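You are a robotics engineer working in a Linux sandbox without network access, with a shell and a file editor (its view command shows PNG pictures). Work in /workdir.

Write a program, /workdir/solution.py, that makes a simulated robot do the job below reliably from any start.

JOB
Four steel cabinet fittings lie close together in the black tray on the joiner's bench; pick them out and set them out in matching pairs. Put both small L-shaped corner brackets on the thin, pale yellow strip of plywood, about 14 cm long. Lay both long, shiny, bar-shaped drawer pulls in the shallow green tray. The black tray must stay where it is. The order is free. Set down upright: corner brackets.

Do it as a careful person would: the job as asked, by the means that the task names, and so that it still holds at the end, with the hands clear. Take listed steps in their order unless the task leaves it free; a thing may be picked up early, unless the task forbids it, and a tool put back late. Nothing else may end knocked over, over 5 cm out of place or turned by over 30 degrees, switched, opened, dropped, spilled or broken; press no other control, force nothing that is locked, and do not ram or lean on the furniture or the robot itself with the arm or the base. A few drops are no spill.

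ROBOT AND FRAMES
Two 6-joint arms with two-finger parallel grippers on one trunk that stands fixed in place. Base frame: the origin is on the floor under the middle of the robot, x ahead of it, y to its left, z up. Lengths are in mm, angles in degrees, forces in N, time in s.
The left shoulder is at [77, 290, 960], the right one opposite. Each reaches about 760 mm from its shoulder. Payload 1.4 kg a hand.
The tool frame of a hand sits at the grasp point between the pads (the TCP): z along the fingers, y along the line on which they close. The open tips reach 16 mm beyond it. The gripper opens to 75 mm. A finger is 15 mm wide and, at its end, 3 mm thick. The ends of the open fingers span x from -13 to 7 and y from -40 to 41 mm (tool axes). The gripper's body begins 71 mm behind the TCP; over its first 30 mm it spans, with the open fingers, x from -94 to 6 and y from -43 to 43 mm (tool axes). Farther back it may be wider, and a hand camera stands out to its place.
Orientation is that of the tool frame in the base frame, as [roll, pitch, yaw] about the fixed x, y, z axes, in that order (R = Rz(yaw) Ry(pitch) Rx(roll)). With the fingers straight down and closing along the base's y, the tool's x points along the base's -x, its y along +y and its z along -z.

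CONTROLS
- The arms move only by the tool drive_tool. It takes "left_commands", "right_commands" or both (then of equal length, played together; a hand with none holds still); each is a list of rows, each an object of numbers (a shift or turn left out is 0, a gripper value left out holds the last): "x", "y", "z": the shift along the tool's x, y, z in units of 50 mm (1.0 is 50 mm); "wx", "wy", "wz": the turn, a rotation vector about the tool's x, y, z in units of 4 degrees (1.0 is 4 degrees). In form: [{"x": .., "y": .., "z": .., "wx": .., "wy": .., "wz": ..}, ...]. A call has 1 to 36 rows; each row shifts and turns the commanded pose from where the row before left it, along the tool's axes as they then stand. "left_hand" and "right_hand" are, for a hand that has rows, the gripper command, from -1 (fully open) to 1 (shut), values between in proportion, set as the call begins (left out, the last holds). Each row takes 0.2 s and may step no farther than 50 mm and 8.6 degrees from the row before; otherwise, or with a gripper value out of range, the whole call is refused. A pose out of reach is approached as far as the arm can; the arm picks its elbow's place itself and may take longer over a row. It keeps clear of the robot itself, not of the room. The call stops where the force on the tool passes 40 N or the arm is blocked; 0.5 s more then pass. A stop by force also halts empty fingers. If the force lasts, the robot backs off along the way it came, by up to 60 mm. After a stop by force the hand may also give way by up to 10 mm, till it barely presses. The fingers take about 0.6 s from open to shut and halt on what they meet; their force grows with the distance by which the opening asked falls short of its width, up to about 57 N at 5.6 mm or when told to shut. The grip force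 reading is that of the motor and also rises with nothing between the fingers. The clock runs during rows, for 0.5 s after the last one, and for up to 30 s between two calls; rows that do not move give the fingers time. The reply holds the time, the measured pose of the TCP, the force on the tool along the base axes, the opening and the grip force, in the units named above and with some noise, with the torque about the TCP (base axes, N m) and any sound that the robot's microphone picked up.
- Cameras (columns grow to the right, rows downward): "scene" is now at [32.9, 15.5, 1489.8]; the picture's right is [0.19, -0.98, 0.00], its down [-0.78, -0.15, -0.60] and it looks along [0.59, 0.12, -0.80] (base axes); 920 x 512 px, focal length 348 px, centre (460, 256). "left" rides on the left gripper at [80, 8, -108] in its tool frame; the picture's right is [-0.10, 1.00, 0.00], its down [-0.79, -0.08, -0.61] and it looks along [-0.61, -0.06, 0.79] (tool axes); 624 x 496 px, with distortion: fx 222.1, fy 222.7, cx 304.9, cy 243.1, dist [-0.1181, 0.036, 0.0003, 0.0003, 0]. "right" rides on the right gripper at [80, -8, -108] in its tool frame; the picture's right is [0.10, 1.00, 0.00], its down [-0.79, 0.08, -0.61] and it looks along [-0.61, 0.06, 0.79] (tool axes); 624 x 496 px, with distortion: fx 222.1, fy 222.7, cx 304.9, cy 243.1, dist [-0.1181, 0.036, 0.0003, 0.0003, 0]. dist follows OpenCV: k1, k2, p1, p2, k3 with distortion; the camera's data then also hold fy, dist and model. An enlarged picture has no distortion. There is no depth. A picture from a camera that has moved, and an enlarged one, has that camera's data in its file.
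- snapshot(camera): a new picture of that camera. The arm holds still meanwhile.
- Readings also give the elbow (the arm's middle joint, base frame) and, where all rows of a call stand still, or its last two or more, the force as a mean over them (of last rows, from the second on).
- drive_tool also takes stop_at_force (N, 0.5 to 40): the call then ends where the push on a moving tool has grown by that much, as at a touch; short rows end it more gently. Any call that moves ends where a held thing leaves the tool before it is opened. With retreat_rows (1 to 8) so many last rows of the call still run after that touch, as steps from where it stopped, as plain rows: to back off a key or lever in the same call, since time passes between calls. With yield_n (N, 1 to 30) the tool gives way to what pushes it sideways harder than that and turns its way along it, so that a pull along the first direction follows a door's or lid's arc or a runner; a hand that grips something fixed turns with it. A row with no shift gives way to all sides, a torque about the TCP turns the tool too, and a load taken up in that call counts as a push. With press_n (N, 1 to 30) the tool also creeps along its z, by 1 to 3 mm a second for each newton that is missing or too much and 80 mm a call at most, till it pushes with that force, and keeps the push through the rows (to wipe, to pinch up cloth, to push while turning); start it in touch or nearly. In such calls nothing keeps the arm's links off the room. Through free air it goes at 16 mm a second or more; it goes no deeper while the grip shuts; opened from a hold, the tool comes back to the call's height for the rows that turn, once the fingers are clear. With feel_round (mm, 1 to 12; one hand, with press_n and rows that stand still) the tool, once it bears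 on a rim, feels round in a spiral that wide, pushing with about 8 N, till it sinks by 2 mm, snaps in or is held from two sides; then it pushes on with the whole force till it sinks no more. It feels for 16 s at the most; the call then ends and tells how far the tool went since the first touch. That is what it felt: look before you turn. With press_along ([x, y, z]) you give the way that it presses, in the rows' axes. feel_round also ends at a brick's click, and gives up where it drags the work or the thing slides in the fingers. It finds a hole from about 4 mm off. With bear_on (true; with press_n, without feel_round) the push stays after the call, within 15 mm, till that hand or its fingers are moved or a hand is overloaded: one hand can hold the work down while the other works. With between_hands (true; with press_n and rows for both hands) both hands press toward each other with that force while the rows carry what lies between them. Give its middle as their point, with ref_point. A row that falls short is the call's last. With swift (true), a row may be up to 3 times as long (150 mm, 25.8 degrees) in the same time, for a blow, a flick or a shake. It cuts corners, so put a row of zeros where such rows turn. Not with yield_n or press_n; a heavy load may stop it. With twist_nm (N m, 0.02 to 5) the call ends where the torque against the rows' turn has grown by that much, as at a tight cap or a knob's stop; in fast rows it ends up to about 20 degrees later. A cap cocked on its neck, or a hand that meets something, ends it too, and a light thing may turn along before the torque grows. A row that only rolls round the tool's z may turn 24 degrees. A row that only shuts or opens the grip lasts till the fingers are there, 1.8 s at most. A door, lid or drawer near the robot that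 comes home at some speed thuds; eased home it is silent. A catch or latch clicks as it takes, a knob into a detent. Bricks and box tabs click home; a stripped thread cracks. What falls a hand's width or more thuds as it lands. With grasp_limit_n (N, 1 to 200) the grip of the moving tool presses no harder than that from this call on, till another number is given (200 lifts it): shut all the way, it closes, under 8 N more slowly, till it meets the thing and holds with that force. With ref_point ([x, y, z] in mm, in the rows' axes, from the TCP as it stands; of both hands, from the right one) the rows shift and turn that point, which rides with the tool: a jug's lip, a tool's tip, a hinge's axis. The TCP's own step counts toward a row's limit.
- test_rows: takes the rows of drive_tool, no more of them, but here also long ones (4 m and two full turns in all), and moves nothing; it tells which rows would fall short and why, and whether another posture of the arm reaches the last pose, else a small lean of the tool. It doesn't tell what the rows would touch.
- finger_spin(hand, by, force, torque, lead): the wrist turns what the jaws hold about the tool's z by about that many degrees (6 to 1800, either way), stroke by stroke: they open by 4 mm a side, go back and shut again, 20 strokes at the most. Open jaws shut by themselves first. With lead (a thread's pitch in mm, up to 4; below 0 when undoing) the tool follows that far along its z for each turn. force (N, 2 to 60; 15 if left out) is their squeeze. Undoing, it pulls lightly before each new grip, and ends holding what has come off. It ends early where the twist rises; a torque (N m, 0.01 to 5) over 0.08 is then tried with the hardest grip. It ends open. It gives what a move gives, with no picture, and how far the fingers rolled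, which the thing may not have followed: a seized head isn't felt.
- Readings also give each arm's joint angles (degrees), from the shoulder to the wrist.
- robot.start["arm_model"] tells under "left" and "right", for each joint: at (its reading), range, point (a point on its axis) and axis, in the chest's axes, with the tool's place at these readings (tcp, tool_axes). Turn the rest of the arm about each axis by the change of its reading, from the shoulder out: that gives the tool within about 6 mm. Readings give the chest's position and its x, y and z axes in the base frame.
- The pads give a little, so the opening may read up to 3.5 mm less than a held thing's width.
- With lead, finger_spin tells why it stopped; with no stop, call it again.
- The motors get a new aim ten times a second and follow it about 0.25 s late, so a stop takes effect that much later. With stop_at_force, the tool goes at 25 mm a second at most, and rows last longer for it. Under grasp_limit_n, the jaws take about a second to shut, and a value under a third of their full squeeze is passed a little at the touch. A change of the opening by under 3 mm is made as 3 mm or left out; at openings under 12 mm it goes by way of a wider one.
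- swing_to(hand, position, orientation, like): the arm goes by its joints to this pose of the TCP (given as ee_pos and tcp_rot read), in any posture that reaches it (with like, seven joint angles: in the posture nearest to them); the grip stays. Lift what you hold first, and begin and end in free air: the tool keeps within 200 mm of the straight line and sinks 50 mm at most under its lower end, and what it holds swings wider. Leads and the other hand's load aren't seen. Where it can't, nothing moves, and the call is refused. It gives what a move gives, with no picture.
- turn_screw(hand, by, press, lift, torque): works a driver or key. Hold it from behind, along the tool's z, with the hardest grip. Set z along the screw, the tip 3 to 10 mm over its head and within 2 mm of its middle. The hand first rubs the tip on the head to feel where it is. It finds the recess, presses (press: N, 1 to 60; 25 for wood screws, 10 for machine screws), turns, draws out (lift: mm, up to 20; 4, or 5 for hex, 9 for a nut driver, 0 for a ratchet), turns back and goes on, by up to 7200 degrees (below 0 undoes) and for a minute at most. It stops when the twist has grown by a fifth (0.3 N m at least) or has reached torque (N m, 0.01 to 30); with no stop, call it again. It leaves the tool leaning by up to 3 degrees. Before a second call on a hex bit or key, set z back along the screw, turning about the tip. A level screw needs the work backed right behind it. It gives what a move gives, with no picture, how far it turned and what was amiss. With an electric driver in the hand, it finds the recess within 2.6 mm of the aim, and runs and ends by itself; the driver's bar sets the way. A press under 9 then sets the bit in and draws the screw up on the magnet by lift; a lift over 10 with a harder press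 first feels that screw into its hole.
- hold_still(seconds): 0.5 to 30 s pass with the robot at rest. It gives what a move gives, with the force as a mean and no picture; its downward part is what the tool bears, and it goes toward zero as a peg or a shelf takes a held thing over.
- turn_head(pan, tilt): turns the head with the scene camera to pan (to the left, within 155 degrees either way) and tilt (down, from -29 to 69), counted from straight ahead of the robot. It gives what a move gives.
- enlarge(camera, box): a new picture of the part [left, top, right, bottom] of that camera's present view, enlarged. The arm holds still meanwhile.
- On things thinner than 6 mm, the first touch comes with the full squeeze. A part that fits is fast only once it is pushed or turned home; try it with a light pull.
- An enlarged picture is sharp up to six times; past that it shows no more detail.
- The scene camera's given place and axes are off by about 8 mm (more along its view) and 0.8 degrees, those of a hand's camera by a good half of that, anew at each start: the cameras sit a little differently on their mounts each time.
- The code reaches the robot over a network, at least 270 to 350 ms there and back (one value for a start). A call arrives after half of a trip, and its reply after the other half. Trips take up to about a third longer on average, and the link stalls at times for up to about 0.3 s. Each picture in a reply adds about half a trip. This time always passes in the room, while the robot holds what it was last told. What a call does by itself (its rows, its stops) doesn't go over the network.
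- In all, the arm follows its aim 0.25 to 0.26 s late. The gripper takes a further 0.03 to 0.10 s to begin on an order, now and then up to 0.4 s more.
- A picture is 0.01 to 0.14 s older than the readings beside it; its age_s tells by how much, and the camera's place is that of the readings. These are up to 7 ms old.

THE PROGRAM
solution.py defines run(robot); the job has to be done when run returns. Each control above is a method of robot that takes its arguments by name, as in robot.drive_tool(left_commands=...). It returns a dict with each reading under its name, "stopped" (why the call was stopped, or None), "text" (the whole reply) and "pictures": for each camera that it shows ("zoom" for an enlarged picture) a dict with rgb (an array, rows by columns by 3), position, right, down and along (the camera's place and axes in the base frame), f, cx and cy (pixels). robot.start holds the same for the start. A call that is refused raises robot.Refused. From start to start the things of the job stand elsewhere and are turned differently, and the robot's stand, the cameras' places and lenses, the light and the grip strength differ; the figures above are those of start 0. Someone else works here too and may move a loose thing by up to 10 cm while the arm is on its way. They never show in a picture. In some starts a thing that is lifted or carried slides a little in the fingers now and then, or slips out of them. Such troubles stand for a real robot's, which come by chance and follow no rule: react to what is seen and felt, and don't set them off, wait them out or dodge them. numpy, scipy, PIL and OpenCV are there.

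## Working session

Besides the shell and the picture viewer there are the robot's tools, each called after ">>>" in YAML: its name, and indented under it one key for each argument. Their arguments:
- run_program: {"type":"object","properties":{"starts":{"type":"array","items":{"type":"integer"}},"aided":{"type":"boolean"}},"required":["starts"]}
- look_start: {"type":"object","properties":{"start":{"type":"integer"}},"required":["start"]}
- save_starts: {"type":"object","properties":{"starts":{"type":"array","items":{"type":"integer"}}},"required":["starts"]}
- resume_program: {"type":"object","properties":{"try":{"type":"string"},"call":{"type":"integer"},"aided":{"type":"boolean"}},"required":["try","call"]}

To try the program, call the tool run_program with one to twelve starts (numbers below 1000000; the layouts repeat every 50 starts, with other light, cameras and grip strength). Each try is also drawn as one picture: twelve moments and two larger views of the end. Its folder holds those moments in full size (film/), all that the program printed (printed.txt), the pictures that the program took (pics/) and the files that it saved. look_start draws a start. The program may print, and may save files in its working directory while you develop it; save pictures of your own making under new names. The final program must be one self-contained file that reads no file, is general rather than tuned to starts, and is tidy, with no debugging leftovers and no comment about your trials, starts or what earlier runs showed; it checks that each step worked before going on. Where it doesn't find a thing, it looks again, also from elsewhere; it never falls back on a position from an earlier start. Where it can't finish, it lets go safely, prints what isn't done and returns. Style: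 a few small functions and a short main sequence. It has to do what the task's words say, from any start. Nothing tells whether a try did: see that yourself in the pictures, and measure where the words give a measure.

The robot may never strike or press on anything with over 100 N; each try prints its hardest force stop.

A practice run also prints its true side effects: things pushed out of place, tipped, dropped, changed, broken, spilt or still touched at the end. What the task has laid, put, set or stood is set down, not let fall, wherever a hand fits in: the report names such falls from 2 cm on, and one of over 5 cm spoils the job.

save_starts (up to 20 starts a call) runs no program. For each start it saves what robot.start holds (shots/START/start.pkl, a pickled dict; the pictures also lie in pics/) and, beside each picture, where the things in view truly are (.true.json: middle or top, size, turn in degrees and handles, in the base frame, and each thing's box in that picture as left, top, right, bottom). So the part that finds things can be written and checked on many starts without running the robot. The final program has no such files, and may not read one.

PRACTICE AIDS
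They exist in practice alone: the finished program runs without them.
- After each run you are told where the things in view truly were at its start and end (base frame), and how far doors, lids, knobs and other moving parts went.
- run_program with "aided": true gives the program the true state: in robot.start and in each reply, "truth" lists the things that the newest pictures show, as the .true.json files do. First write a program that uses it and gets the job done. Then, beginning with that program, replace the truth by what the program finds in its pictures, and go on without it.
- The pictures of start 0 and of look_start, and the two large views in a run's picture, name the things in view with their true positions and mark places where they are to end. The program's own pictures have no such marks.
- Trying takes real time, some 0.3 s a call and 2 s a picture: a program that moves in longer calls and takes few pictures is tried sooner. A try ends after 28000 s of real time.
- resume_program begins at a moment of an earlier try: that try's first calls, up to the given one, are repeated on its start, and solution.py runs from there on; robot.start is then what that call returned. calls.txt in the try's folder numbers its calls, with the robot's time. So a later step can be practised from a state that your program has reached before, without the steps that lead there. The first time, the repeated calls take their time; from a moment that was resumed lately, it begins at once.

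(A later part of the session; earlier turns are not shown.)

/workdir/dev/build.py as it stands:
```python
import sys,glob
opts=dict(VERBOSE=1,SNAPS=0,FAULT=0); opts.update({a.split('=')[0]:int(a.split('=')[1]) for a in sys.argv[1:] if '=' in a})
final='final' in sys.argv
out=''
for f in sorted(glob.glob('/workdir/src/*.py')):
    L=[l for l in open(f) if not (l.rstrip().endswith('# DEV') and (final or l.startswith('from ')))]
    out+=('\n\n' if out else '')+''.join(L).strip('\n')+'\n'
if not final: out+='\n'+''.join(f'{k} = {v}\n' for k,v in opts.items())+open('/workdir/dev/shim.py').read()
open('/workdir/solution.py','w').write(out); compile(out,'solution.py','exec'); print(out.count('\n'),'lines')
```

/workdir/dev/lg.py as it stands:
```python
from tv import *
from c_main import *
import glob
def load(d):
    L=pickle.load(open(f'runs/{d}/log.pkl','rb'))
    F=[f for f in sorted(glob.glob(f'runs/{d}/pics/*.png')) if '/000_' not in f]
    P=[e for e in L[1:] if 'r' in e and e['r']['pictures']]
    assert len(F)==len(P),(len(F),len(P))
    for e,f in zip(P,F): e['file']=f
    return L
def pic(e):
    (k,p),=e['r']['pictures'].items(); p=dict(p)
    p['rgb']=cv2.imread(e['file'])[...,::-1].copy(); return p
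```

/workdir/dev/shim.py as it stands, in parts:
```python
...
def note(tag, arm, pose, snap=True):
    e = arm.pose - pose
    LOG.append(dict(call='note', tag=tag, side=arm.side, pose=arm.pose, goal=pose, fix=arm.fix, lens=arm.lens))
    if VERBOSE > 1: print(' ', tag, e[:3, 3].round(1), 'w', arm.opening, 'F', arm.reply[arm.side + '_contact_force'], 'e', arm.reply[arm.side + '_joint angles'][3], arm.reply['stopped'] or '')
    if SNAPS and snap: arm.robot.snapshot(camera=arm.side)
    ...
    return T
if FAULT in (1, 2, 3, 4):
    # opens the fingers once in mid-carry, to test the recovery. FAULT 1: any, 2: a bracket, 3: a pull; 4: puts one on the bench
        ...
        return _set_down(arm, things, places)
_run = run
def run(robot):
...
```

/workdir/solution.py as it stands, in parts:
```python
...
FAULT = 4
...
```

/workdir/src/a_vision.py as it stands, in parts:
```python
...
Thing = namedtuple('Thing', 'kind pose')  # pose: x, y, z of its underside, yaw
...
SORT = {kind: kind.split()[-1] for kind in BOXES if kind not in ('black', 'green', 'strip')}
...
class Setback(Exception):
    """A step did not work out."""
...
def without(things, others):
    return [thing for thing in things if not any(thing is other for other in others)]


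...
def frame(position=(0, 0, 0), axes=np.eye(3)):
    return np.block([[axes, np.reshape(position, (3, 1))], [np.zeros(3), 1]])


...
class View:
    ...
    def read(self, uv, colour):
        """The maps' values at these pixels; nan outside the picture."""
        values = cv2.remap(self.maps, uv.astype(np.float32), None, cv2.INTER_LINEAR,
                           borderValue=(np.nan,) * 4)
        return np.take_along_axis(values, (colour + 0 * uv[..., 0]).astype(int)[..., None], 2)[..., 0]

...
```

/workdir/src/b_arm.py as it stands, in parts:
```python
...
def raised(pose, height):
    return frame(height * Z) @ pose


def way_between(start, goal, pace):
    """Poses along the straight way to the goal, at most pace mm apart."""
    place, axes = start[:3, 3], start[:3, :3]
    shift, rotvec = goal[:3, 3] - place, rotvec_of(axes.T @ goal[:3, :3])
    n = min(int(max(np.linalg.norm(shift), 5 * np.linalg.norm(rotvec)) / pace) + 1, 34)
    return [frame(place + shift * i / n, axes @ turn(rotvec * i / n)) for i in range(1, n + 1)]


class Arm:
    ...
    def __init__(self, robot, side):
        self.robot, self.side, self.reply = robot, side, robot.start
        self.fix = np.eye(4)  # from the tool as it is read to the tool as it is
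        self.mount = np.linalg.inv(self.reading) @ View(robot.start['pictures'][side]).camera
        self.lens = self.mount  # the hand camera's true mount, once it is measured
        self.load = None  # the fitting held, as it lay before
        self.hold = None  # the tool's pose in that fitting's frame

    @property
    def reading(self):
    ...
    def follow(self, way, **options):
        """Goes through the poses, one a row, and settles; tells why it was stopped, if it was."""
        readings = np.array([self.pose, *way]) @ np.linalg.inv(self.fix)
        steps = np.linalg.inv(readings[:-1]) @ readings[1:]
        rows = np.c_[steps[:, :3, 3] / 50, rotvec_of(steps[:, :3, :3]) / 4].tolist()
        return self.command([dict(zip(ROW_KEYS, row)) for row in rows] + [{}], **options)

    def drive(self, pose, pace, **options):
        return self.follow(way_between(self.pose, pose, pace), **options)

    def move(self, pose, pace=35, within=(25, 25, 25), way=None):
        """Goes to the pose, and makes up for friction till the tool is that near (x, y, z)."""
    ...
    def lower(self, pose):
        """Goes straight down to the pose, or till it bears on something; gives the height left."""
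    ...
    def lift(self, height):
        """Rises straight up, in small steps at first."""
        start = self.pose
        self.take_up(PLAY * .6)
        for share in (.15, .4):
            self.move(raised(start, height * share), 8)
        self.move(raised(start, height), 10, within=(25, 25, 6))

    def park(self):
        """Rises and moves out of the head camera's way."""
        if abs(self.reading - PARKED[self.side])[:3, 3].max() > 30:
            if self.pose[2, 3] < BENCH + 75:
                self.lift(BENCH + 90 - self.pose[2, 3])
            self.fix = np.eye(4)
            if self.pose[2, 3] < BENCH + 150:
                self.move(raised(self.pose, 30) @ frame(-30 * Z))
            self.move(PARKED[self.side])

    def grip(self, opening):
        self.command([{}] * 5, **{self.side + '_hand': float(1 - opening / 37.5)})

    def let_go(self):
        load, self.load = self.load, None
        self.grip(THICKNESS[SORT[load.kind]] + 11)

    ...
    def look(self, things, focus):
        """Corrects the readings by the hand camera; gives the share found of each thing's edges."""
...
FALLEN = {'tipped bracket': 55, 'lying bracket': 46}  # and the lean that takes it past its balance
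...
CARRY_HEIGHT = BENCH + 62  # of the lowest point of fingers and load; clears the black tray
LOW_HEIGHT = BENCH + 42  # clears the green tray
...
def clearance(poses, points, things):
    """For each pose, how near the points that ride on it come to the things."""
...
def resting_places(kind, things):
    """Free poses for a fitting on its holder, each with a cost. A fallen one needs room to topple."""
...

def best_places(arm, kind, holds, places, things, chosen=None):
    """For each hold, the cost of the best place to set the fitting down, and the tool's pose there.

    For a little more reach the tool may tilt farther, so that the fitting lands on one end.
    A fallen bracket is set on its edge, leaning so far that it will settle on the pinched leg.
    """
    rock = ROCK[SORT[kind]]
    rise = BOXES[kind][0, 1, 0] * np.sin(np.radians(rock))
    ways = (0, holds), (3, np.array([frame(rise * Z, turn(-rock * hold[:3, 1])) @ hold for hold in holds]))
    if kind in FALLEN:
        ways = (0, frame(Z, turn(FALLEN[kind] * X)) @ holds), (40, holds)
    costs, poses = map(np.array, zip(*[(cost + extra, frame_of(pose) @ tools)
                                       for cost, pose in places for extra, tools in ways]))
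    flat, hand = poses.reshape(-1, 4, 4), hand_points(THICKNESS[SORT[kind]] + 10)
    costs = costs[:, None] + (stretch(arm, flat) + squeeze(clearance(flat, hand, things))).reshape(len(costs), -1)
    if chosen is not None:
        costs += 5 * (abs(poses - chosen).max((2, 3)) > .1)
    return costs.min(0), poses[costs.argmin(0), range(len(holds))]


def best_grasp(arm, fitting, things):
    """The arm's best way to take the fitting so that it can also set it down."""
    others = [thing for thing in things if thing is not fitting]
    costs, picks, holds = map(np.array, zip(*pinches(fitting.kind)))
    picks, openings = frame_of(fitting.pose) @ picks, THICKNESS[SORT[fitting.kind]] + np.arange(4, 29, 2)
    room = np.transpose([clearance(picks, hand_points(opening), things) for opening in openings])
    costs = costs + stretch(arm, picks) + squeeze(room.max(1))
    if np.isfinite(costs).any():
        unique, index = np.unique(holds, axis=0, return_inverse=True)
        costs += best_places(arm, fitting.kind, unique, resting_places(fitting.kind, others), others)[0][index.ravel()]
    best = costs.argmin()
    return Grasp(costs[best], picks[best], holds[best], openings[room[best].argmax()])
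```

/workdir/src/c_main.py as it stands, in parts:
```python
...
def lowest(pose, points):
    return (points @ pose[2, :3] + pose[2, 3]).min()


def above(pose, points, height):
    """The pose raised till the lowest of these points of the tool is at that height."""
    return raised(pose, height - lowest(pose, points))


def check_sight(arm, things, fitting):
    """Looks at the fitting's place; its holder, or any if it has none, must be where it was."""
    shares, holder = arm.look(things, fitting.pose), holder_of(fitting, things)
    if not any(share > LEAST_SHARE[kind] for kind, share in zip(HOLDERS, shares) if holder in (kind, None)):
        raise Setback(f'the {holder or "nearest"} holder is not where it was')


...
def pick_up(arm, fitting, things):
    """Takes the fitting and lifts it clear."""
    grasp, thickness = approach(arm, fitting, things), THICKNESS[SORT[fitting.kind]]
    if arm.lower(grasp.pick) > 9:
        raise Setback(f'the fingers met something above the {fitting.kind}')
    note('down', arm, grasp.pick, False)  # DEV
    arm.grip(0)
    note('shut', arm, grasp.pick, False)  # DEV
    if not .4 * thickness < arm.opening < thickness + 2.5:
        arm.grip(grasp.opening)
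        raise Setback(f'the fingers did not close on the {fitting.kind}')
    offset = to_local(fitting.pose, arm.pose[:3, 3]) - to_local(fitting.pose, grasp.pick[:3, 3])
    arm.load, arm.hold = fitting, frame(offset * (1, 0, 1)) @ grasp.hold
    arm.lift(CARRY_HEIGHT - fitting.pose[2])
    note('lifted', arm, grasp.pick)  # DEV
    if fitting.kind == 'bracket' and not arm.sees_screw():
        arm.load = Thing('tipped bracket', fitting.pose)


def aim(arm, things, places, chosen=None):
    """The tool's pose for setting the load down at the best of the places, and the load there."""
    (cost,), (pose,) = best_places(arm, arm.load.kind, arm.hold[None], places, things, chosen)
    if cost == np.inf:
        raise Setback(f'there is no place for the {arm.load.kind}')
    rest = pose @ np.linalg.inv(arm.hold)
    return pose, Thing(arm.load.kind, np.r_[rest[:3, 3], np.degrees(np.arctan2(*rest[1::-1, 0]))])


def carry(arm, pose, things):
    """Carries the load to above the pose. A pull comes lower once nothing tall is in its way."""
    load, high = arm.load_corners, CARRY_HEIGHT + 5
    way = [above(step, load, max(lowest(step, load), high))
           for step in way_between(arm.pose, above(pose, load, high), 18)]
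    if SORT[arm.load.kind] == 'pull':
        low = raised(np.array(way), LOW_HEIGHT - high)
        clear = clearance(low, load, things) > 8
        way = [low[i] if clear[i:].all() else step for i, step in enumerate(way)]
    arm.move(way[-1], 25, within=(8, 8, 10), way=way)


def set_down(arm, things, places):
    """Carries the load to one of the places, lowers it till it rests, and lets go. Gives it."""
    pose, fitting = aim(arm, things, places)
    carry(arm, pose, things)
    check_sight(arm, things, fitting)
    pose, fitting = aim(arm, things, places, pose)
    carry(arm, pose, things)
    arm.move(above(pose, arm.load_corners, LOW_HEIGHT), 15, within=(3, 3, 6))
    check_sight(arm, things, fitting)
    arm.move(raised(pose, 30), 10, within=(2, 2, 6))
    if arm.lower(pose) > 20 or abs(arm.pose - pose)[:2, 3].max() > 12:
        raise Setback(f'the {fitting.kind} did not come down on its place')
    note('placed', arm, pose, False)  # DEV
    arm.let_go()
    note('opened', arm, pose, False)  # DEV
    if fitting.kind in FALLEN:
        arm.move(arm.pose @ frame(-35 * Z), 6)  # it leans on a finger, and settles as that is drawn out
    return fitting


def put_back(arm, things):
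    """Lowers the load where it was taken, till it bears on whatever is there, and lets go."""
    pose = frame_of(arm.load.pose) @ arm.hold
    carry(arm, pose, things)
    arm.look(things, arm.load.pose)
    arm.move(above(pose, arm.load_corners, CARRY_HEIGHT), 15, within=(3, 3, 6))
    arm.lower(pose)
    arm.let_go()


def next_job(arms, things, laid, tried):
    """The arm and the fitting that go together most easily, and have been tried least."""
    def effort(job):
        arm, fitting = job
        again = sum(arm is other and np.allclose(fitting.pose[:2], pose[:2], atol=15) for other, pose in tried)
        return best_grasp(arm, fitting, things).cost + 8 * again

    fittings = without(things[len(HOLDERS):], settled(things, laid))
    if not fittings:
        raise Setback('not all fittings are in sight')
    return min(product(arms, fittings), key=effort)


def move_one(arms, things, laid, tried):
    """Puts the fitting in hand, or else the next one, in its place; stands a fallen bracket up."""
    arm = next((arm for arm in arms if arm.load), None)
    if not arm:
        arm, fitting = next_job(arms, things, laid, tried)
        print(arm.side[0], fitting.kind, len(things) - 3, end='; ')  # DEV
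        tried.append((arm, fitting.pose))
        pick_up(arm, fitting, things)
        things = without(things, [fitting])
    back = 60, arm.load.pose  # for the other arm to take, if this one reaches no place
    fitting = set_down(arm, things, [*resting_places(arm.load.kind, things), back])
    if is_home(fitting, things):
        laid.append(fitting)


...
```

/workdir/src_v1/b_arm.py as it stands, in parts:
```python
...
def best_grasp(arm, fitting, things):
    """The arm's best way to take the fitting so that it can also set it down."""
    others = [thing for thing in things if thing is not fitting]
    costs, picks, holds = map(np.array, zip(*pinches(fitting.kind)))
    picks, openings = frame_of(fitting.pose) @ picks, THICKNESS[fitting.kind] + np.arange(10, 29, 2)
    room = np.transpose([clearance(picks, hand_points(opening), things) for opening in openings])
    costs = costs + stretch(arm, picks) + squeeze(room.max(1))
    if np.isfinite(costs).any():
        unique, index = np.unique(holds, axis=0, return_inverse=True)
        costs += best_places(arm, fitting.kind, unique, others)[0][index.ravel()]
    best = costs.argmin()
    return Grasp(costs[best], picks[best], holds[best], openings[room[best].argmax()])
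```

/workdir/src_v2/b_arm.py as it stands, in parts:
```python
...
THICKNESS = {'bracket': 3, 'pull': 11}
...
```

>>> run_program:
  starts: [700376,700386,700393,700399,700370,700365,700381]
  aided: true

```text
start 700376: the program ran to its end; ended at 519 s after 233 calls; force stops 0; side effects: none; picture: runs/022_start700376/film.png
truly, at the start (base frame, mm): corner bracket middle [496.0, 7.0, 824.0], turned 0.0 degrees; plywood shim middle [616.0, -86.0, 804.0], turned 168.0 degrees; corner bracket middle [556.0, 7.0, 824.0], turned 0.0 degrees; steel drawer pull middle [530.0, 40.0, 809.0], turned 0.0 degrees; kit tray top [576.0, 176.0, 804.0], turned 179.0 degrees; steel drawer pull middle [535.0, 74.0, 809.0], turned 0.0 degrees; screw tray middle [540.0, 40.0, 822.0], turned 0.0 degrees; kit tray middle [576.0, 176.0, 815.0], turned 179.0 degrees; ash caul middle [610.0, 300.0, 817.0], turned -5.0 degrees
truly, at the end (base frame, mm): corner bracket middle [585.0, -84.0, 828.0], turned -9.0 degrees; plywood shim middle [616.0, -86.0, 804.0], turned 168.0 degrees; corner bracket middle [647.0, -88.0, 828.0], turned -6.0 degrees; steel drawer pull middle [576.0, 202.0, 809.0], turned -1.0 degrees; kit tray top [576.0, 176.0, 804.0], turned 179.0 degrees; steel drawer pull middle [577.0, 159.0, 809.0], turned -2.0 degrees; ash caul middle [610.0, 300.0, 817.0], turned -5.0 degrees; kit tray middle [576.0, 176.0, 815.0], turned 179.0 degrees; mitred rail middle [654.0, -563.0, 822.0], turned 33.0 degrees; bed slat middle [694.0, 470.0, 848.0], turned -4.0 degrees; bed slat middle [705.0, 420.0, 820.0], turned -4.0 degrees
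l pull 4; Setback: [put on the bench].
(pull 70) r bracket 3; screw 0.42 (pull 67) l pull 3; (pull 35) r bracket 3; screw 0.38 (pull 40) l pull 4; done
cpu 220 s

start 700386: the program ran to its end; ended at 548 s after 235 calls; force stops 0; side effects: none; picture: runs/022_start700386/film.png
truly, at the start (base frame, mm): corner bracket middle [546.0, -43.0, 824.0], turned 0.0 degrees; plywood shim middle [547.0, -231.0, 804.0], turned 178.0 degrees; corner bracket middle [606.0, -43.0, 824.0], turned 0.0 degrees; steel drawer pull middle [580.0, -10.0, 809.0], turned 0.0 degrees; kit tray top [696.0, 119.0, 804.0], turned 178.0 degrees; steel drawer pull middle [585.0, 24.0, 809.0], turned 0.0 degrees; screw tray middle [590.0, -10.0, 822.0], turned 0.0 degrees; ash caul middle [660.0, 250.0, 817.0], turned -5.0 degrees; kit tray middle [696.0, 119.0, 815.0], turned 178.0 degrees
truly, at the end (base frame, mm): corner bracket middle [517.0, -228.0, 828.0], turned -92.0 degrees; plywood shim middle [547.0, -231.0, 804.0], turned 178.0 degrees; corner bracket middle [590.0, -231.0, 828.0], turned -88.0 degrees; steel drawer pull middle [695.0, 148.0, 809.0], turned -1.0 degrees; kit tray top [696.0, 119.0, 804.0], turned 178.0 degrees; steel drawer pull middle [695.0, 103.0, 809.0], turned -2.0 degrees; ash caul middle [660.0, 250.0, 817.0], turned -5.0 degrees
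(bracket 48) l pull 3; r bracket 4; screw 0.51 Setback: [put on the bench].
(bracket 8) r bracket 3; screw 0.49 (bracket 11) l pull 3; (bracket 11) r bracket 4; screw 0.45 done
cpu 225 s

start 700393: the program ran to its end; ended at 576 s after 259 calls; force stops 0; side effects: none; picture: runs/022_start700393/film.png
truly, at the start (base frame, mm): corner bracket middle [546.0, 7.0, 824.0], turned 0.0 degrees; plywood shim middle [498.0, -185.0, 804.0], turned -158.0 degrees; corner bracket middle [606.0, 7.0, 824.0], turned 0.0 degrees; steel drawer pull middle [580.0, 40.0, 809.0], turned 0.0 degrees; kit tray top [590.0, 170.0, 804.0], turned 0.0 degrees; steel drawer pull middle [585.0, 74.0, 809.0], turned 0.0 degrees; kit tray middle [590.0, 170.0, 815.0], turned 0.0 degrees; screw tray middle [590.0, 40.0, 822.0], turned 0.0 degrees; ash caul middle [660.0, 300.0, 817.0], turned -5.0 degrees
truly, at the end (base frame, mm): corner bracket middle [531.0, -175.0, 828.0], turned 17.0 degrees; plywood shim middle [498.0, -185.0, 804.0], turned -158.0 degrees; corner bracket middle [473.0, -203.0, 828.0], turned 17.0 degrees; steel drawer pull middle [594.0, 197.0, 809.0], turned 0.0 degrees; kit tray top [590.0, 170.0, 804.0], turned 0.0 degrees; steel drawer pull middle [590.0, 153.0, 809.0], turned 0.0 degrees; ash caul middle [660.0, 300.0, 817.0], turned -5.0 degrees; kit tray middle [590.0, 170.0, 815.0], turned 0.0 degrees
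lens 0.69 [-2.7  5.3 -3.4]
l pull 4; Setback: the pull has slipped out.
l bracket 4; screw 0.66 l pull 4; l bracket 4; screw 0.80 Setback: [put on the bench].
(bracket 133) l bracket 4; screw 0.93 l pull 4; done
cpu 214 s

start 700399: the program ran to its end; ended at 584 s after 263 calls; force stops 0; side effects: none; picture: runs/022_start700399/film.png
truly, at the start (base frame, mm): corner bracket middle [496.0, 7.0, 824.0], turned 0.0 degrees; plywood shim middle [609.0, -134.0, 804.0], turned 154.0 degrees; corner bracket middle [556.0, 7.0, 824.0], turned 0.0 degrees; steel drawer pull middle [530.0, 40.0, 809.0], turned 0.0 degrees; kit tray top [540.0, 170.0, 804.0], turned 0.0 degrees; steel drawer pull middle [535.0, 74.0, 809.0], turned 0.0 degrees; kit tray middle [540.0, 170.0, 815.0], turned 0.0 degrees; screw tray middle [540.0, 40.0, 822.0], turned 0.0 degrees; ash caul middle [610.0, 300.0, 817.0], turned -5.0 degrees
truly, at the end (base frame, mm): corner bracket middle [578.0, -123.0, 828.0], turned -26.0 degrees; plywood shim middle [609.0, -134.0, 804.0], turned 154.0 degrees; corner bracket middle [641.0, -150.0, 828.0], turned -21.0 degrees; steel drawer pull middle [540.0, 154.0, 809.0], turned -1.0 degrees; kit tray top [540.0, 170.0, 804.0], turned 0.0 degrees; steel drawer pull middle [542.0, 197.0, 809.0], turned 0.0 degrees; ash caul middle [610.0, 300.0, 817.0], turned -5.0 degrees; kit tray middle [540.0, 170.0, 815.0], turned 0.0 degrees; mitred rail middle [654.0, -563.0, 822.0], turned 33.0 degrees; bed slat middle [694.0, 470.0, 848.0], turned -4.0 degrees; bed slat middle [705.0, 420.0, 820.0], turned -4.0 degrees
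l pull 4; r bracket 4; screw 0.40 l pull 4; Setback: [put on the bench].
(pull 78) l pull 4; Setback: the fingers did not close on the pull.
(upturned pull 9) r bracket 3; screw 0.47 (pull -2) l pull 4; done
cpu 236 s

start 700370: the program ran to its end; ended at 423 s after 198 calls; force stops 0; side effects: none; picture: runs/022_start700370/film.png
truly, at the start (base frame, mm): corner bracket middle [446.0, 57.0, 824.0], turned 0.0 degrees; plywood shim middle [526.0, -136.0, 804.0], turned 61.0 degrees; corner bracket middle [506.0, 57.0, 824.0], turned 0.0 degrees; steel drawer pull middle [480.0, 90.0, 809.0], turned 0.0 degrees; kit tray top [490.0, 220.0, 804.0], turned 0.0 degrees; steel drawer pull middle [485.0, 124.0, 809.0], turned 0.0 degrees; screw tray middle [490.0, 90.0, 822.0], turned 0.0 degrees; kit tray middle [490.0, 220.0, 815.0], turned 0.0 degrees; ash caul middle [560.0, 350.0, 817.0], turned -5.0 degrees
truly, at the end (base frame, mm): corner bracket middle [508.0, -167.0, 828.0], turned -118.0 degrees; plywood shim middle [526.0, -136.0, 804.0], turned 61.0 degrees; corner bracket middle [545.0, -110.0, 828.0], turned 60.0 degrees; steel drawer pull middle [492.0, 250.0, 809.0], turned 0.0 degrees; kit tray top [490.0, 220.0, 804.0], turned 0.0 degrees; steel drawer pull middle [489.0, 205.0, 809.0], turned 0.0 degrees; ash caul middle [560.0, 350.0, 817.0], turned -5.0 degrees; kit tray middle [490.0, 220.0, 815.0], turned 0.0 degrees; mitred rail middle [604.0, -513.0, 822.0], turned 33.0 degrees; bed slat middle [644.0, 520.0, 848.0], turned -4.0 degrees; bed slat middle [655.0, 470.0, 820.0], turned -4.0 degrees; screw tray middle [491.0, 93.0, 822.0], turned 0.0 degrees; bed slat middle [657.0, 538.0, 820.0], turned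 -4.0 degrees; bed slat middle [670.0, 570.0, 864.0], turned -4.0 degrees
l bracket 4; screw 0.74 Setback: there is no place for the bracket.
l pull 4; r bracket 4; screw 0.41 l pull 4; done
cpu 161 s

start 700365: the program ran to its end; ended at 181 s after 79 calls; force stops 0; side effects: pull a is still touched; picture: runs/022_start700365/film.png
truly, at the start (base frame, mm): corner bracket middle [496.0, -43.0, 824.0], turned 0.0 degrees; plywood shim middle [509.0, -200.0, 804.0], turned -89.0 degrees; corner bracket middle [556.0, -43.0, 824.0], turned 0.0 degrees; steel drawer pull middle [530.0, -10.0, 809.0], turned 0.0 degrees; kit tray top [540.0, 120.0, 804.0], turned 0.0 degrees; steel drawer pull middle [535.0, 24.0, 809.0], turned 0.0 degrees; screw tray middle [540.0, -10.0, 822.0], turned 0.0 degrees; kit tray middle [540.0, 120.0, 815.0], turned 0.0 degrees; ash caul middle [610.0, 250.0, 817.0], turned -5.0 degrees
truly, at the end (base frame, mm): corner bracket middle [508.0, -232.0, 828.0], turned -88.0 degrees; plywood shim middle [509.0, -200.0, 804.0], turned -89.0 degrees; corner bracket middle [556.0, -43.0, 824.0], turned 0.0 degrees; steel drawer pull middle [529.0, -10.0, 868.0], turned 0.0 degrees; kit tray top [540.0, 120.0, 804.0], turned 0.0 degrees; steel drawer pull middle [535.0, 24.0, 809.0], turned 0.0 degrees; screw tray middle [540.0, -10.0, 822.0], turned 0.0 degrees; kit tray middle [540.0, 120.0, 815.0], turned 0.0 degrees; ash caul middle [610.0, 250.0, 817.0], turned -5.0 degrees; glue cup middle [850.0, 60.0, 825.0], turned 0.0 degrees; bed slat middle [705.0, 370.0, 820.0], turned -4.0 degrees; mitred rail middle [654.0, -613.0, 822.0], turned 33.0 degrees
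r bracket 4; screw 0.41 l pull 4; 
    fitting = set_down(arm, things, [*resting_places(arm.load.kind, things), back])
  File "solution.py", line 1150, in set_down
    _set_down(arm, things, [(0, p) for p in P if free(p) and 370 < p[0] < 640][:3]); raise Setback('[put on the bench]')
    ~~~~~~~~~^^^^^^^^^^^^^^^^^^^^^^^^^^^^^^^^^^^^^^^^^^^^^^^^^^^^^^^^^^^^^^^^^^^^^^
  File "solution.py", line 999, in set_down
    pose, fitting = aim(arm, things, places)
                    ~~~^^^^^^^^^^^^^^^^^^^^^
  File "solution.py", line 978, in aim
    (cost,), (pose,) = best_places(arm, arm.load.kind, arm.hold[None], places, things, chosen)
                       ~~~~~~~~~~~^^^^^^^^^^^^^^^^^^^^^^^^^^^^^^^^^^^^^^^^^^^^^^^^^^^^^^^^^^^^
  File "solution.py", line 816, in best_places
    costs, poses = map(np.array, zip(*[(cost + extra, frame_of(pose) @ tools)
    ^^^^^^^^^^^^
ValueError: not enough values to unpack (expected 2, got 0)

cpu 71 s

start 700381: the program ran to its end; ended at 871 s after 316 calls; force stops 0; side effects: bracket a tipped; bracket a on the floor; bracket a was dropped, not set down; picture: runs/022_start700381/film.png
truly, at the start (base frame, mm): corner bracket middle [546.0, 57.0, 824.0], turned 0.0 degrees; plywood shim middle [492.0, -74.0, 804.0], turned -118.0 degrees; corner bracket middle [606.0, 57.0, 824.0], turned 0.0 degrees; steel drawer pull middle [580.0, 90.0, 809.0], turned 0.0 degrees; kit tray top [590.0, 220.0, 804.0], turned 0.0 degrees; steel drawer pull middle [585.0, 124.0, 809.0], turned 0.0 degrees; kit tray middle [590.0, 220.0, 815.0], turned 0.0 degrees; screw tray middle [590.0, 90.0, 822.0], turned 0.0 degrees
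truly, at the end (base frame, mm): corner bracket middle [388.0, 288.0, 20.0], turned 53.0 degrees; plywood shim middle [492.0, -74.0, 804.0], turned -118.0 degrees; corner bracket middle [507.0, -44.0, 828.0], turned 63.0 degrees; steel drawer pull middle [590.0, 205.0, 809.0], turned -1.0 degrees; kit tray top [590.0, 220.0, 804.0], turned 0.0 degrees; steel drawer pull middle [591.0, 249.0, 809.0], turned -1.0 degrees; kit tray middle [590.0, 220.0, 815.0], turned 0.0 degrees; ash caul middle [660.0, 350.0, 817.0], turned -5.0 degrees; mitred rail middle [704.0, -513.0, 822.0], turned 33.0 degrees
l pull 4; l bracket 4; screw 0.59 Setback: [put on the bench].
(bracket 17) l pull 3; (bracket 16) l bracket 3; screw 0.55 (bracket 27) Setback: not all fittings are in sight.
(lying bracket 20) Setback: not all fittings are in sight.
(bracket 16) Setback: not all fittings are in sight.
(bracket 27) Setback: not all fittings are in sight.
(bracket 14) l lying bracket 4; Setback: the fingers met something above the lying bracket.
(bracket 14) Setback: not all fittings are in sight.
(bracket 10) Setback: not all fittings are in sight.
(lying bracket 18) l lying bracket 4; Setback: the fingers met something above the lying bracket.
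Not set down in its place: bracket
cpu 488 s
```

```bash
cd /workdir && cat > dev/h2.py <<'EOF'
from lg import *
for d in sorted(glob.glob('runs/%s_start*'%sys.argv[1])):
    L=pickle.load(open(d+'/log.pkl','rb')); out=[]
    for i,e in enumerate(L):
        if e['call']=='note' and e['tag']=='lifted':
            zs=[]; s=e['side']
            for f in [[g for g in L[:i] if 'r' in g][-1]]+L[i:]:
                if f['call']=='note' and f['tag']=='placed' or f['call']=='survey': break
                if f['call']=='drive_tool' and f['r'].get('truth') and f['r'][s+'_grip_width']>5:
                    p=np.array(f['r'][s+'_ee_pos']); c=[t['centre'][2] for t in f['r']['truth'] if 'pull' in t['name'] and 'centre' in t and np.linalg.norm(t['centre']-p)<50]
                    if c: zs.append(round(max(c)-805))
                if f['call']=='look' and zs: zs.append('L%.2f'%f['shares'][0])
            if zs: out.append(s[0]+' '+' '.join(map(str,zs[:9])))
    print(d[-6:],' | '.join(out))
EOF
python3 dev/h2.py 022
```

```text
700365 l 63
700370 l 63 48 L0.71 43 43 L0.67 40 38 23 | l 63 48 L0.86 46 46 L0.87 40 25 8
700376 l 60 57 44 L0.89 33 34 41 L0.89 37 | l 60 49 L0.75 41 42 L0.71 43 43 35 | l 60 57 45 L0.85 43 42 L0.87 32 21
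700381 l 65 45 L0.71 46 50 L0.68 46 33 18 | l 61 45 L0.89 47 50 L0.88 40 35 19
700386 l 57 63 43 L0.76 24 40 42 L0.72 40 | l 60 70 50 L0.64 35 42 47 L0.62 46
700393 l 64 45 L0.66 47 48 L0.63 37 21 6 | l 61 47 L0.81 46 46 L0.80 45 31 14
700399 l 59 50 L0.67 44 43 L0.66 44 37 18 | l 60 50 L0.28 35 41 L0.10 41 36 20 | l 62 60 47 L0.83 40 43 L0.89 40 25
```

```bash
cd /workdir && python3 - <<'EOF'
def sub(path, pairs):
    s=open(path).read()
    for a,b in pairs:
        assert s.count(a)==1,(path,a,s.count(a))
        s=s.replace(a,b)
    open(path,'w').write(s)
sub('src/c_main.py',[
('''    pose, fitting = aim(arm, things, places)
    carry(arm, pose, things)
    check_sight(arm, things, fitting)
    pose, fitting = aim(arm, things, places, pose)
    carry(arm, pose, things)
''','''    first, fitting = aim(arm, things, places)
    carry(arm, first, things)
    check_sight(arm, things, fitting)
    pose, fitting = aim(arm, things, places, first)
    if not np.allclose(pose, first):  # the look has shown the first place to be hard to reach
        print('[re-aimed]', end=' ')  # DEV
        arm.lift(20)
        carry(arm, pose, things)
'''),
])
sub('dev/shim.py',[("370 < p[0] < 640][:3])","arm.robot.start['truth'] and things[1].pose[0] - 110 < p[0] < 640][:3] or places)")])
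EOF
python3 dev/build.py FAULT=6
```

```text
1197 lines
```

>>> run_program:
  starts: [700402,700415,700428]
  aided: true

```text
start 700402: the program ran to its end; ended at 375 s after 184 calls; force stops 0; side effects: none; picture: runs/023_start700402/film.png
truly, at the start (base frame, mm): corner bracket middle [496.0, 7.0, 824.0], turned 0.0 degrees; plywood shim middle [488.0, -102.0, 804.0], turned -48.0 degrees; corner bracket middle [556.0, 7.0, 824.0], turned 0.0 degrees; steel drawer pull middle [530.0, 40.0, 809.0], turned 0.0 degrees; kit tray top [510.0, 182.0, 804.0], turned -2.0 degrees; steel drawer pull middle [535.0, 74.0, 809.0], turned 0.0 degrees; screw tray middle [540.0, 40.0, 822.0], turned 0.0 degrees; kit tray middle [510.0, 182.0, 815.0], turned -2.0 degrees
truly, at the end (base frame, mm): corner bracket middle [469.0, -78.0, 828.0], turned -48.0 degrees; plywood shim middle [488.0, -102.0, 804.0], turned -48.0 degrees; corner bracket middle [556.0, 8.0, 824.0], turned 0.0 degrees; steel drawer pull middle [522.0, 43.0, 809.0], turned -1.0 degrees; kit tray top [510.0, 182.0, 804.0], turned -2.0 degrees; steel drawer pull middle [534.0, 77.0, 809.0], turned -1.0 degrees; kit tray middle [510.0, 182.0, 815.0], turned -2.0 degrees; ash caul middle [610.0, 300.0, 817.0], turned -5.0 degrees; mitred rail middle [654.0, -563.0, 822.0], turned 33.0 degrees; bed slat middle [694.0, 470.0, 848.0], turned -4.0 degrees; bed slat middle [705.0, 420.0, 820.0], turned -4.0 degrees
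l pull 4; [put back]
r bracket 4; screw 0.42 l pull 4; Setback: [forced].
Setback: [forced].
Setback: [forced].
Setback: [forced].
Setback: [forced].
Setback: [forced].
Setback: [forced].
Setback: [forced].
(bracket 104) Setback: [forced].
Not set down in its place: pull, pull, bracket
cpu 148 s

start 700415: the program ran to its end; ended at 362 s after 177 calls; force stops 0; side effects: bracket a is still touched; picture: runs/023_start700415/film.png
truly, at the start (base frame, mm): corner bracket middle [496.0, -43.0, 824.0], turned 0.0 degrees; plywood shim middle [509.0, -200.0, 804.0], turned -89.0 degrees; corner bracket middle [556.0, -43.0, 824.0], turned 0.0 degrees; steel drawer pull middle [530.0, -10.0, 809.0], turned 0.0 degrees; kit tray top [540.0, 120.0, 804.0], turned 0.0 degrees; steel drawer pull middle [535.0, 24.0, 809.0], turned 0.0 degrees; kit tray middle [540.0, 120.0, 815.0], turned 0.0 degrees; screw tray middle [540.0, -10.0, 822.0], turned 0.0 degrees; ash caul middle [610.0, 250.0, 817.0], turned -5.0 degrees
truly, at the end (base frame, mm): corner bracket middle [497.0, -42.0, 824.0], turned -1.0 degrees; plywood shim middle [509.0, -200.0, 804.0], turned -89.0 degrees; corner bracket middle [541.0, -72.0, 912.0], turned -3.0 degrees; steel drawer pull middle [530.0, -9.0, 809.0], turned 0.0 degrees; kit tray top [540.0, 120.0, 804.0], turned 0.0 degrees; steel drawer pull middle [541.0, 146.0, 809.0], turned 0.0 degrees; screw tray middle [540.0, -9.0, 822.0], turned 0.0 degrees; kit tray middle [540.0, 120.0, 815.0], turned 0.0 degrees; ash caul middle [610.0, 250.0, 817.0], turned -5.0 degrees; glue cup middle [850.0, 60.0, 825.0], turned 0.0 degrees; bed slat middle [694.0, 420.0, 848.0], turned -4.0 degrees; bed slat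 middle [705.0, 370.0, 820.0], turned -4.0 degrees; bed slat middle [707.0, 438.0, 820.0], turned -4.0 degrees; bed slat middle [720.0, 470.0, 864.0], turned -4.0 degrees
r bracket 4; screw 0.42 [put back]
l pull 4; r bracket 4; screw 0.53 Setback: [forced].
Setback: [forced].
Setback: [forced].
Setback: [forced].
Setback: [forced].
Setback: [forced].
Setback: [forced].
Setback: [forced].
Setback: [forced].
Not set down in its place: pull, bracket, bracket
cpu 143 s

start 700428: the program ran to its end; ended at 432 s after 208 calls; force stops 0; side effects: none; picture: runs/023_start700428/film.png
truly, at the start (base frame, mm): corner bracket middle [446.0, 7.0, 824.0], turned 0.0 degrees; plywood shim middle [483.0, -195.0, 804.0], turned -5.0 degrees; corner bracket middle [506.0, 7.0, 824.0], turned 0.0 degrees; steel drawer pull middle [480.0, 40.0, 809.0], turned 0.0 degrees; kit tray top [490.0, 170.0, 804.0], turned 0.0 degrees; steel drawer pull middle [485.0, 74.0, 809.0], turned 0.0 degrees; kit tray middle [490.0, 170.0, 815.0], turned 0.0 degrees; screw tray middle [490.0, 40.0, 822.0], turned 0.0 degrees; ash caul middle [560.0, 300.0, 817.0], turned -5.0 degrees
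truly, at the end (base frame, mm): corner bracket middle [452.0, -194.0, 828.0], turned -4.0 degrees; plywood shim middle [483.0, -195.0, 804.0], turned -5.0 degrees; corner bracket middle [508.0, 7.0, 824.0], turned 0.0 degrees; steel drawer pull middle [475.0, 40.0, 809.0], turned 0.0 degrees; kit tray top [490.0, 170.0, 804.0], turned 0.0 degrees; steel drawer pull middle [485.0, 76.0, 809.0], turned 0.0 degrees; ash caul middle [560.0, 300.0, 817.0], turned -5.0 degrees; kit tray middle [490.0, 170.0, 815.0], turned 0.0 degrees; mitred rail middle [604.0, -563.0, 822.0], turned 33.0 degrees; bed slat middle [644.0, 470.0, 848.0], turned -4.0 degrees; bed slat middle [655.0, 420.0, 820.0], turned -4.0 degrees; bed slat middle [657.0, 488.0, 820.0], turned -4.0 degrees; bed slat middle [670.0, 520.0, 864.0], turned -4.0 degrees; bed slat middle [654.0, 588.0, 864.0], turned -4.0 degrees; bed slat middle [644.0, 606.0, 848.0], turned -4.0 degrees; bed slat middle [655.0, 638.0, 880.0], turned -4.0 degrees
l pull 4; Setback: the pull has slipped out.
r bracket 4; screw 0.48 [put back]
r bracket 4; screw 0.52 l pull 4; Setback: [forced].
Setback: [forced].
Setback: [forced].
Setback: [forced].
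Setback: [forced].
Setback: [forced].
Setback: [forced].
Setback: [forced].
Not set down in its place: pull, pull, bracket
cpu 165 s
```

```bash
cd /workdir && python3 - <<'EOF'
import sys; sys.path.insert(0,'/workdir/dev')
from lg import *
L=load('023_start700415')
for e in [e for e in L if 'r' in e][-8:]:
    r=e['r']; s='right'
    print(e['n'],e['call'][:5],len(e['kw'].get('right_commands',[])),r.get(s+'_ee_pos'),r.get(s+'_tcp_rot'),r.get(s+'_joint angles'),r.get('stopped'))
print([ (e['tag'],e['goal'][:3,3].round(),e['fix'][:3,3].round(1)) for e in L if e['call']=='note'][-2:]); print([e['call'] for e in L[-6:]])
EOF
tail -3 runs/023_start700415/calls.txt | cut -c1-300
```

```text
170 drive 3 [529.4, -63.8, 910.9] [179.5, 23.9, -94.4] [24.0, 66.3, 0.0, 17.3, 84.9, 68.8, -59.5] None
171 drive 2 [530.1, -62.6, 911.3] [179.8, 24.2, -93.9] [24.1, 67.1, 0.0, 15.5, 85.7, 68.7, -59.9] None
172 drive 3 [528.5, -63.8, 912.2] [179.4, 24.0, -94.1] [24.0, 67.4, 0.0, 14.8, 86.5, 68.7, -59.9] None
173 drive 3 [527.1, -65.0, 912.5] [179.1, 23.8, -94.2] [24.0, 67.1, 0.0, 15.2, 86.8, 68.7, -60.0] None
174 drive 3 [524.1, -66.8, 913.8] [178.5, 23.5, -94.4] [23.9, 67.2, 0.0, 14.6, 87.9, 68.7, -60.0] None
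175 drive 3 [524.3, -67.4, 921.8] [179.1, 23.9, -94.3] [23.8, 66.3, 0.0, 14.5, 88.2, 68.6, -60.0] None
176 drive 3 [523.1, -68.6, 926.2] [179.2, 24.0, -94.3] [23.8, 65.8, 0.0, 14.4, 88.7, 68.6, -60.0] None
177 drive 3 [523.2, -68.6, 933.2] [179.9, 24.4, -93.6] [23.7, 64.8, 0.0, 14.9, 88.6, 68.4, -60.4] None
[('shut', array([543., -45., 842.]), array([ 4.6, -6.1, -2.1])), ('lifted', array([543., -45., 842.]), array([ 4.6, -6.1, -2.1]))]
['drive_tool', 'drive_tool', 'drive_tool', 'drive_tool', 'drive_tool', 'drive_tool']
175 359.7 s drive_tool
176 360.8 s drive_tool
177 362.1 s drive_tool
```

```bash
cd /workdir && python3 - <<'EOF'
import sys; sys.path.insert(0,'/workdir/dev')
from lg import *
L=load('023_start700415')
for e in [e for e in L if 'r' in e and 'right_commands' in e['kw']][-15:-7]:
    r=e['r']; s='right'
    print(e['n'],e['call'][:5],len(e['kw'].get('right_commands',[])),r.get(s+'_ee_pos'),r.get(s+'_tcp_rot'),r.get(s+'_joint angles'),r.get('stopped'), r['right_contact_force'])
print([e['r']['text'][-420:] for e in L if 'r' in e and e['n']==171])
for e in [e for e in L if 'r' in e and 'right_commands' in e['kw'] and 95<e['n']<112][-6:]:
    r=e['r']; s='right'
    print(e['n'],e['call'][:5],len(e['kw'].get('right_commands',[])),r.get(s+'_ee_pos'),r.get(s+'_tcp_rot'),r.get(s+'_joint angles'),r.get('stopped'))
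EOF
```

```text
114 drive 5 [536.6, -39.9, 908.4] [-171.5, 26.6, -86.9] [26.3, 53.2, 0.0, 44.5, 63.0, 69.5, -61.3] None [-8.0, -2.8, -4.0]
116 drive 3 [534.1, -53.2, 974.1] [-170.4, 26.8, -86.6] [25.1, 57.3, 0.0, 21.2, 81.5, 69.5, -62.3] None [-4.7, -0.4, -2.1]
117 drive 15 [305.9, -402.1, 994.2] [179.4, 0.3, -179.5] [-19.7, 7.7, 0.0, 93.1, 79.2, 89.3, -20.2] None [4.0, -0.3, 1.0]
166 drive 27 [528.7, -70.5, 914.9] [178.9, 23.4, -96.5] [23.5, 66.1, 0.0, 16.8, 86.0, 69.3, -58.2] None [-3.3, -1.3, 0.3]
167 drive 3 [527.7, -68.8, 915.1] [179.0, 23.6, -96.0] [23.6, 66.0, 0.0, 16.8, 86.0, 69.1, -58.5] None [-1.3, -0.8, 0.6]
168 drive 3 [527.9, -67.0, 913.1] [179.0, 23.6, -95.6] [23.8, 66.6, 0.0, 16.1, 86.1, 69.0, -58.7] None [-2.1, -2.1, 0.4]
169 drive 3 [529.1, -65.6, 910.0] [179.2, 23.7, -95.0] [23.9, 66.1, 0.0, 17.8, 84.8, 69.0, -59.2] None [-4.2, -1.3, 0.8]
170 drive 3 [529.4, -63.8, 910.9] [179.5, 23.9, -94.4] [24.0, 66.3, 0.0, 17.3, 84.9, 68.8, -59.5] None [-2.2, -0.7, -0.1]
["s: [24.1, 67.1, 0.0, 15.5, 85.7, 68.7, -59.9]\nright_elbow: [300.0, -193.0, 1062.9]\nright hand out of reach, approached as far as the arm can: row 1 (row 1: joint 4 at its end (1 is at the shoulder); short by 22.0 mm and 4.0 degrees)\nright joints allow a turn about the tool's z of: [0.0, 0.0]\nchest position: [-0.1, 0.0, 960.1]\nchest axes: [[1.0, 0.0, 0.0], [0.0, 1.0, 0.0], [0.0, 0.0, 1.0]]\nhead pan, tilt: [12.0, 49.9]"]
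106 drive 2 [535.4, -39.3, 869.8] [-172.5, 26.2, -86.9] [26.4, 53.8, 0.0, 51.8, 56.1, 69.5, -61.6] None
107 drive 4 [538.3, -40.2, 850.9] [-171.9, 26.3, -87.2] [26.3, 54.3, 0.0, 55.4, 51.4, 69.7, -61.2] None
108 drive 3 [536.5, -40.9, 842.0] [-172.2, 26.3, -87.3] [26.3, 54.3, 0.0, 57.3, 49.7, 69.7, -61.3] None
109 drive 2 [537.1, -40.2, 845.0] [-172.1, 26.3, -87.2] [26.3, 54.3, 0.0, 56.6, 50.3, 69.7, -61.3] None
110 drive 5 [537.1, -40.1, 845.1] [-172.1, 26.3, -87.2] [26.3, 54.3, 0.0, 56.6, 50.4, 69.7, -61.3] None
111 drive 2 [537.6, -39.8, 848.6] [-172.0, 26.3, -87.1] [26.3, 54.3, 0.0, 55.9, 51.0, 69.7, -61.3] None
```

```bash
cd /workdir && python3 - <<'EOF'
def sub(path, pairs):
    s=open(path).read()
    for a,b in pairs:
        assert s.count(a)==1,(path,a,s.count(a))
        s=s.replace(a,b)
    open(path,'w').write(s)
sub('src/b_arm.py',[
("        self.hold = None  # the tool's pose in that fitting's frame\n","        self.hold = None  # the tool's pose in that fitting's frame\n        self.origin = None  # the tool's pose as it took that fitting\n"),
("self.move(raised(self.pose, 30) @ frame(-30 * Z))","self.drive(raised(self.pose, 30) @ frame(-30 * Z), 35)"),
])
s=open('src/c_main.py').read()
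a=s.index("def aim("); b=s.index("def next_job(")
s=s[:a]+'''def carry(arm, pose, things):
    """Carries the load to above the pose. A pull comes lower once nothing tall is in its way."""
    load, high = arm.load_corners, CARRY_HEIGHT + 5
    way = [above(step, load, max(lowest(step, load), high))
           for step in way_between(arm.pose, above(pose, load, high), 18)]
    if SORT[arm.load.kind] == 'pull':
        low = raised(np.array(way), LOW_HEIGHT - high)
        clear = clearance(low, load, things) > 8
        way = [low[i] if clear[i:].all() else step for i, step in enumerate(way)]
    arm.move(way[-1], 25, within=(8, 8, 10), way=way)


def put_back(arm, things):
    """Lowers the load where it was taken, till it bears on whatever is there, and lets go."""
    carry(arm, arm.origin, things)
    arm.look(things, arm.load.pose)
    arm.move(raised(arm.origin, 45), 15, within=(3, 3, 6))
    arm.lower(arm.origin)
    arm.let_go()


def aim(arm, things, chosen=None):
    """The tool's pose for setting the load down in its best place, and the load there.

    If this arm reaches no place, the load is put back for the other one.
    """
    kind = arm.load.kind
    (cost,), (pose,) = best_places(arm, kind, arm.hold[None], things, chosen)
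    if cost == np.inf:
        put_back(arm, things)
        raise Setback(f'the {arm.side} arm reaches no place for the {kind}')
    rest = pose @ np.linalg.inv(arm.hold)
    return pose, Thing(kind, np.r_[rest[:3, 3], np.degrees(np.arctan2(*rest[1::-1, 0]))])


def set_down(arm, things):
    """Carries the load to its place, lowers it till it rests, and lets go. Gives it."""
    first, fitting = aim(arm, things)
    carry(arm, first, things)
    check_sight(arm, things, fitting)
    pose, fitting = aim(arm, things, first)
    if not np.allclose(pose, first):  # the look has shown the first place to be hard to reach
        print('[re-aimed]', end=' ')  # DEV
        arm.lift(20)
        carry(arm, pose, things)
    arm.move(above(pose, arm.load_corners, LOW_HEIGHT), 15, within=(3, 3, 6))
    check_sight(arm, things, fitting)
    arm.move(raised(pose, 30), 10, within=(2, 2, 6))
    if arm.lower(pose) > 20 or abs(arm.pose - pose)[:2, 3].max() > 12:
        raise Setback(f'the {fitting.kind} did not come down on its place')
    note('placed', arm, pose, False)  # DEV
    arm.let_go()
    note('opened', arm, pose, False)  # DEV
    if fitting.kind in FALLEN:  # it leans on a finger, and settles as that is drawn out
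        arm.move(arm.pose @ frame(-35 * Z), 6)
    return fitting


'''+s[b:]
open('src/c_main.py','w').write(s)
sub('src/c_main.py',[
("""    back = 60, arm.load.pose  # for the other arm to take, if this one reaches no place
    fitting = set_down(arm, things, [*resting_places(arm.load.kind, things), back])
""","""    fitting = set_down(arm, things)
"""),
("    arm.load, arm.hold = fitting, frame(offset * (1, 0, 1)) @ grasp.hold\n","    arm.load, arm.hold, arm.origin = fitting, frame(offset * (1, 0, 1)) @ grasp.hold, arm.pose\n"),
])
sub('src/b_arm.py',[
("def best_places(arm, kind, holds, places, things, chosen=None):","def best_places(arm, kind, holds, things, chosen=None):"),
("for cost, pose in places for extra","for cost, pose in resting_places(kind, things) for extra"),
("unique, resting_places(fitting.kind, others), others)","unique, others)"),
])
s=open('dev/shim.py').read()
a=s.index("if FAULT in (1, 2, 3, 4):"); b=s.index("_run = run")
s=s[:a]+'''if FAULT in (1, 2, 3):
    # opens the fingers once in mid-carry, to test the recovery. FAULT 1: any, 2: a bracket, 3: a pull
    _carry, _count = carry, Counter()
    def carry(arm, pose, things):
        fit = arm.load; _count[fit.kind] += 1
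        rng = np.random.default_rng(int(abs(sum(arm.robot.start['left_ee_pos'])) * 10))
        kind = {2: 'bracket', 3: 'pull'}.get(FAULT, rng.choice(['bracket', 'pull']))
        if fit.kind == kind and _count[kind] == rng.integers(1, 3):
            share = max(rng.uniform(-.3, 1), .02); move = arm.move
            def cut(pose, pace, within, way):
                del arm.move; k = int(share * len(way)); arm.follow(way[:k + 1]); print('[dropped at %.2f]' % share, end=' ')
                try: arm.follow(way[k + 1:k + 4] if share > .1 and k + 1 < len(way) else [arm.pose], **{arm.side + '_hand': float(1 - (THICKNESS[kind] + 10) / 37.5)})
                finally: arm.grip(0)
            arm.move = cut
        return _carry(arm, pose, things)
if FAULT == 5:
    # takes one upright bracket for a tipped one, so that it is toppled and has to be stood up again
    _pick_up, _count = pick_up, Counter()
    def pick_up(arm, fitting, things):
        _pick_up(arm, fitting, things); _count[fitting.kind] += 1
        if fitting.kind == 'bracket' and _count['bracket'] == 1 + int(abs(sum(arm.robot.start['left_ee_pos'])) * 10) % 2:
            arm.load = Thing('tipped bracket', fitting.pose); set_down(arm, without(things, [fitting])); raise Setback('[toppled]')
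if FAULT == 6:
    # the first load is put back, and no place is ever reached for the third: tests giving up
    _set_down, _count = set_down, Counter()
    def set_down(arm, things):
        _count['n'] += 1
        if _count['n'] == 1: put_back(arm, things); raise Setback('[put back]')
        if _count['n'] > 3: raise Setback('[forced]')
        return _set_down(arm, things)
'''+s[b:]
open('dev/shim.py','w').write(s)
EOF
python3 dev/build.py FAULT=6
```

```text
1182 lines
```

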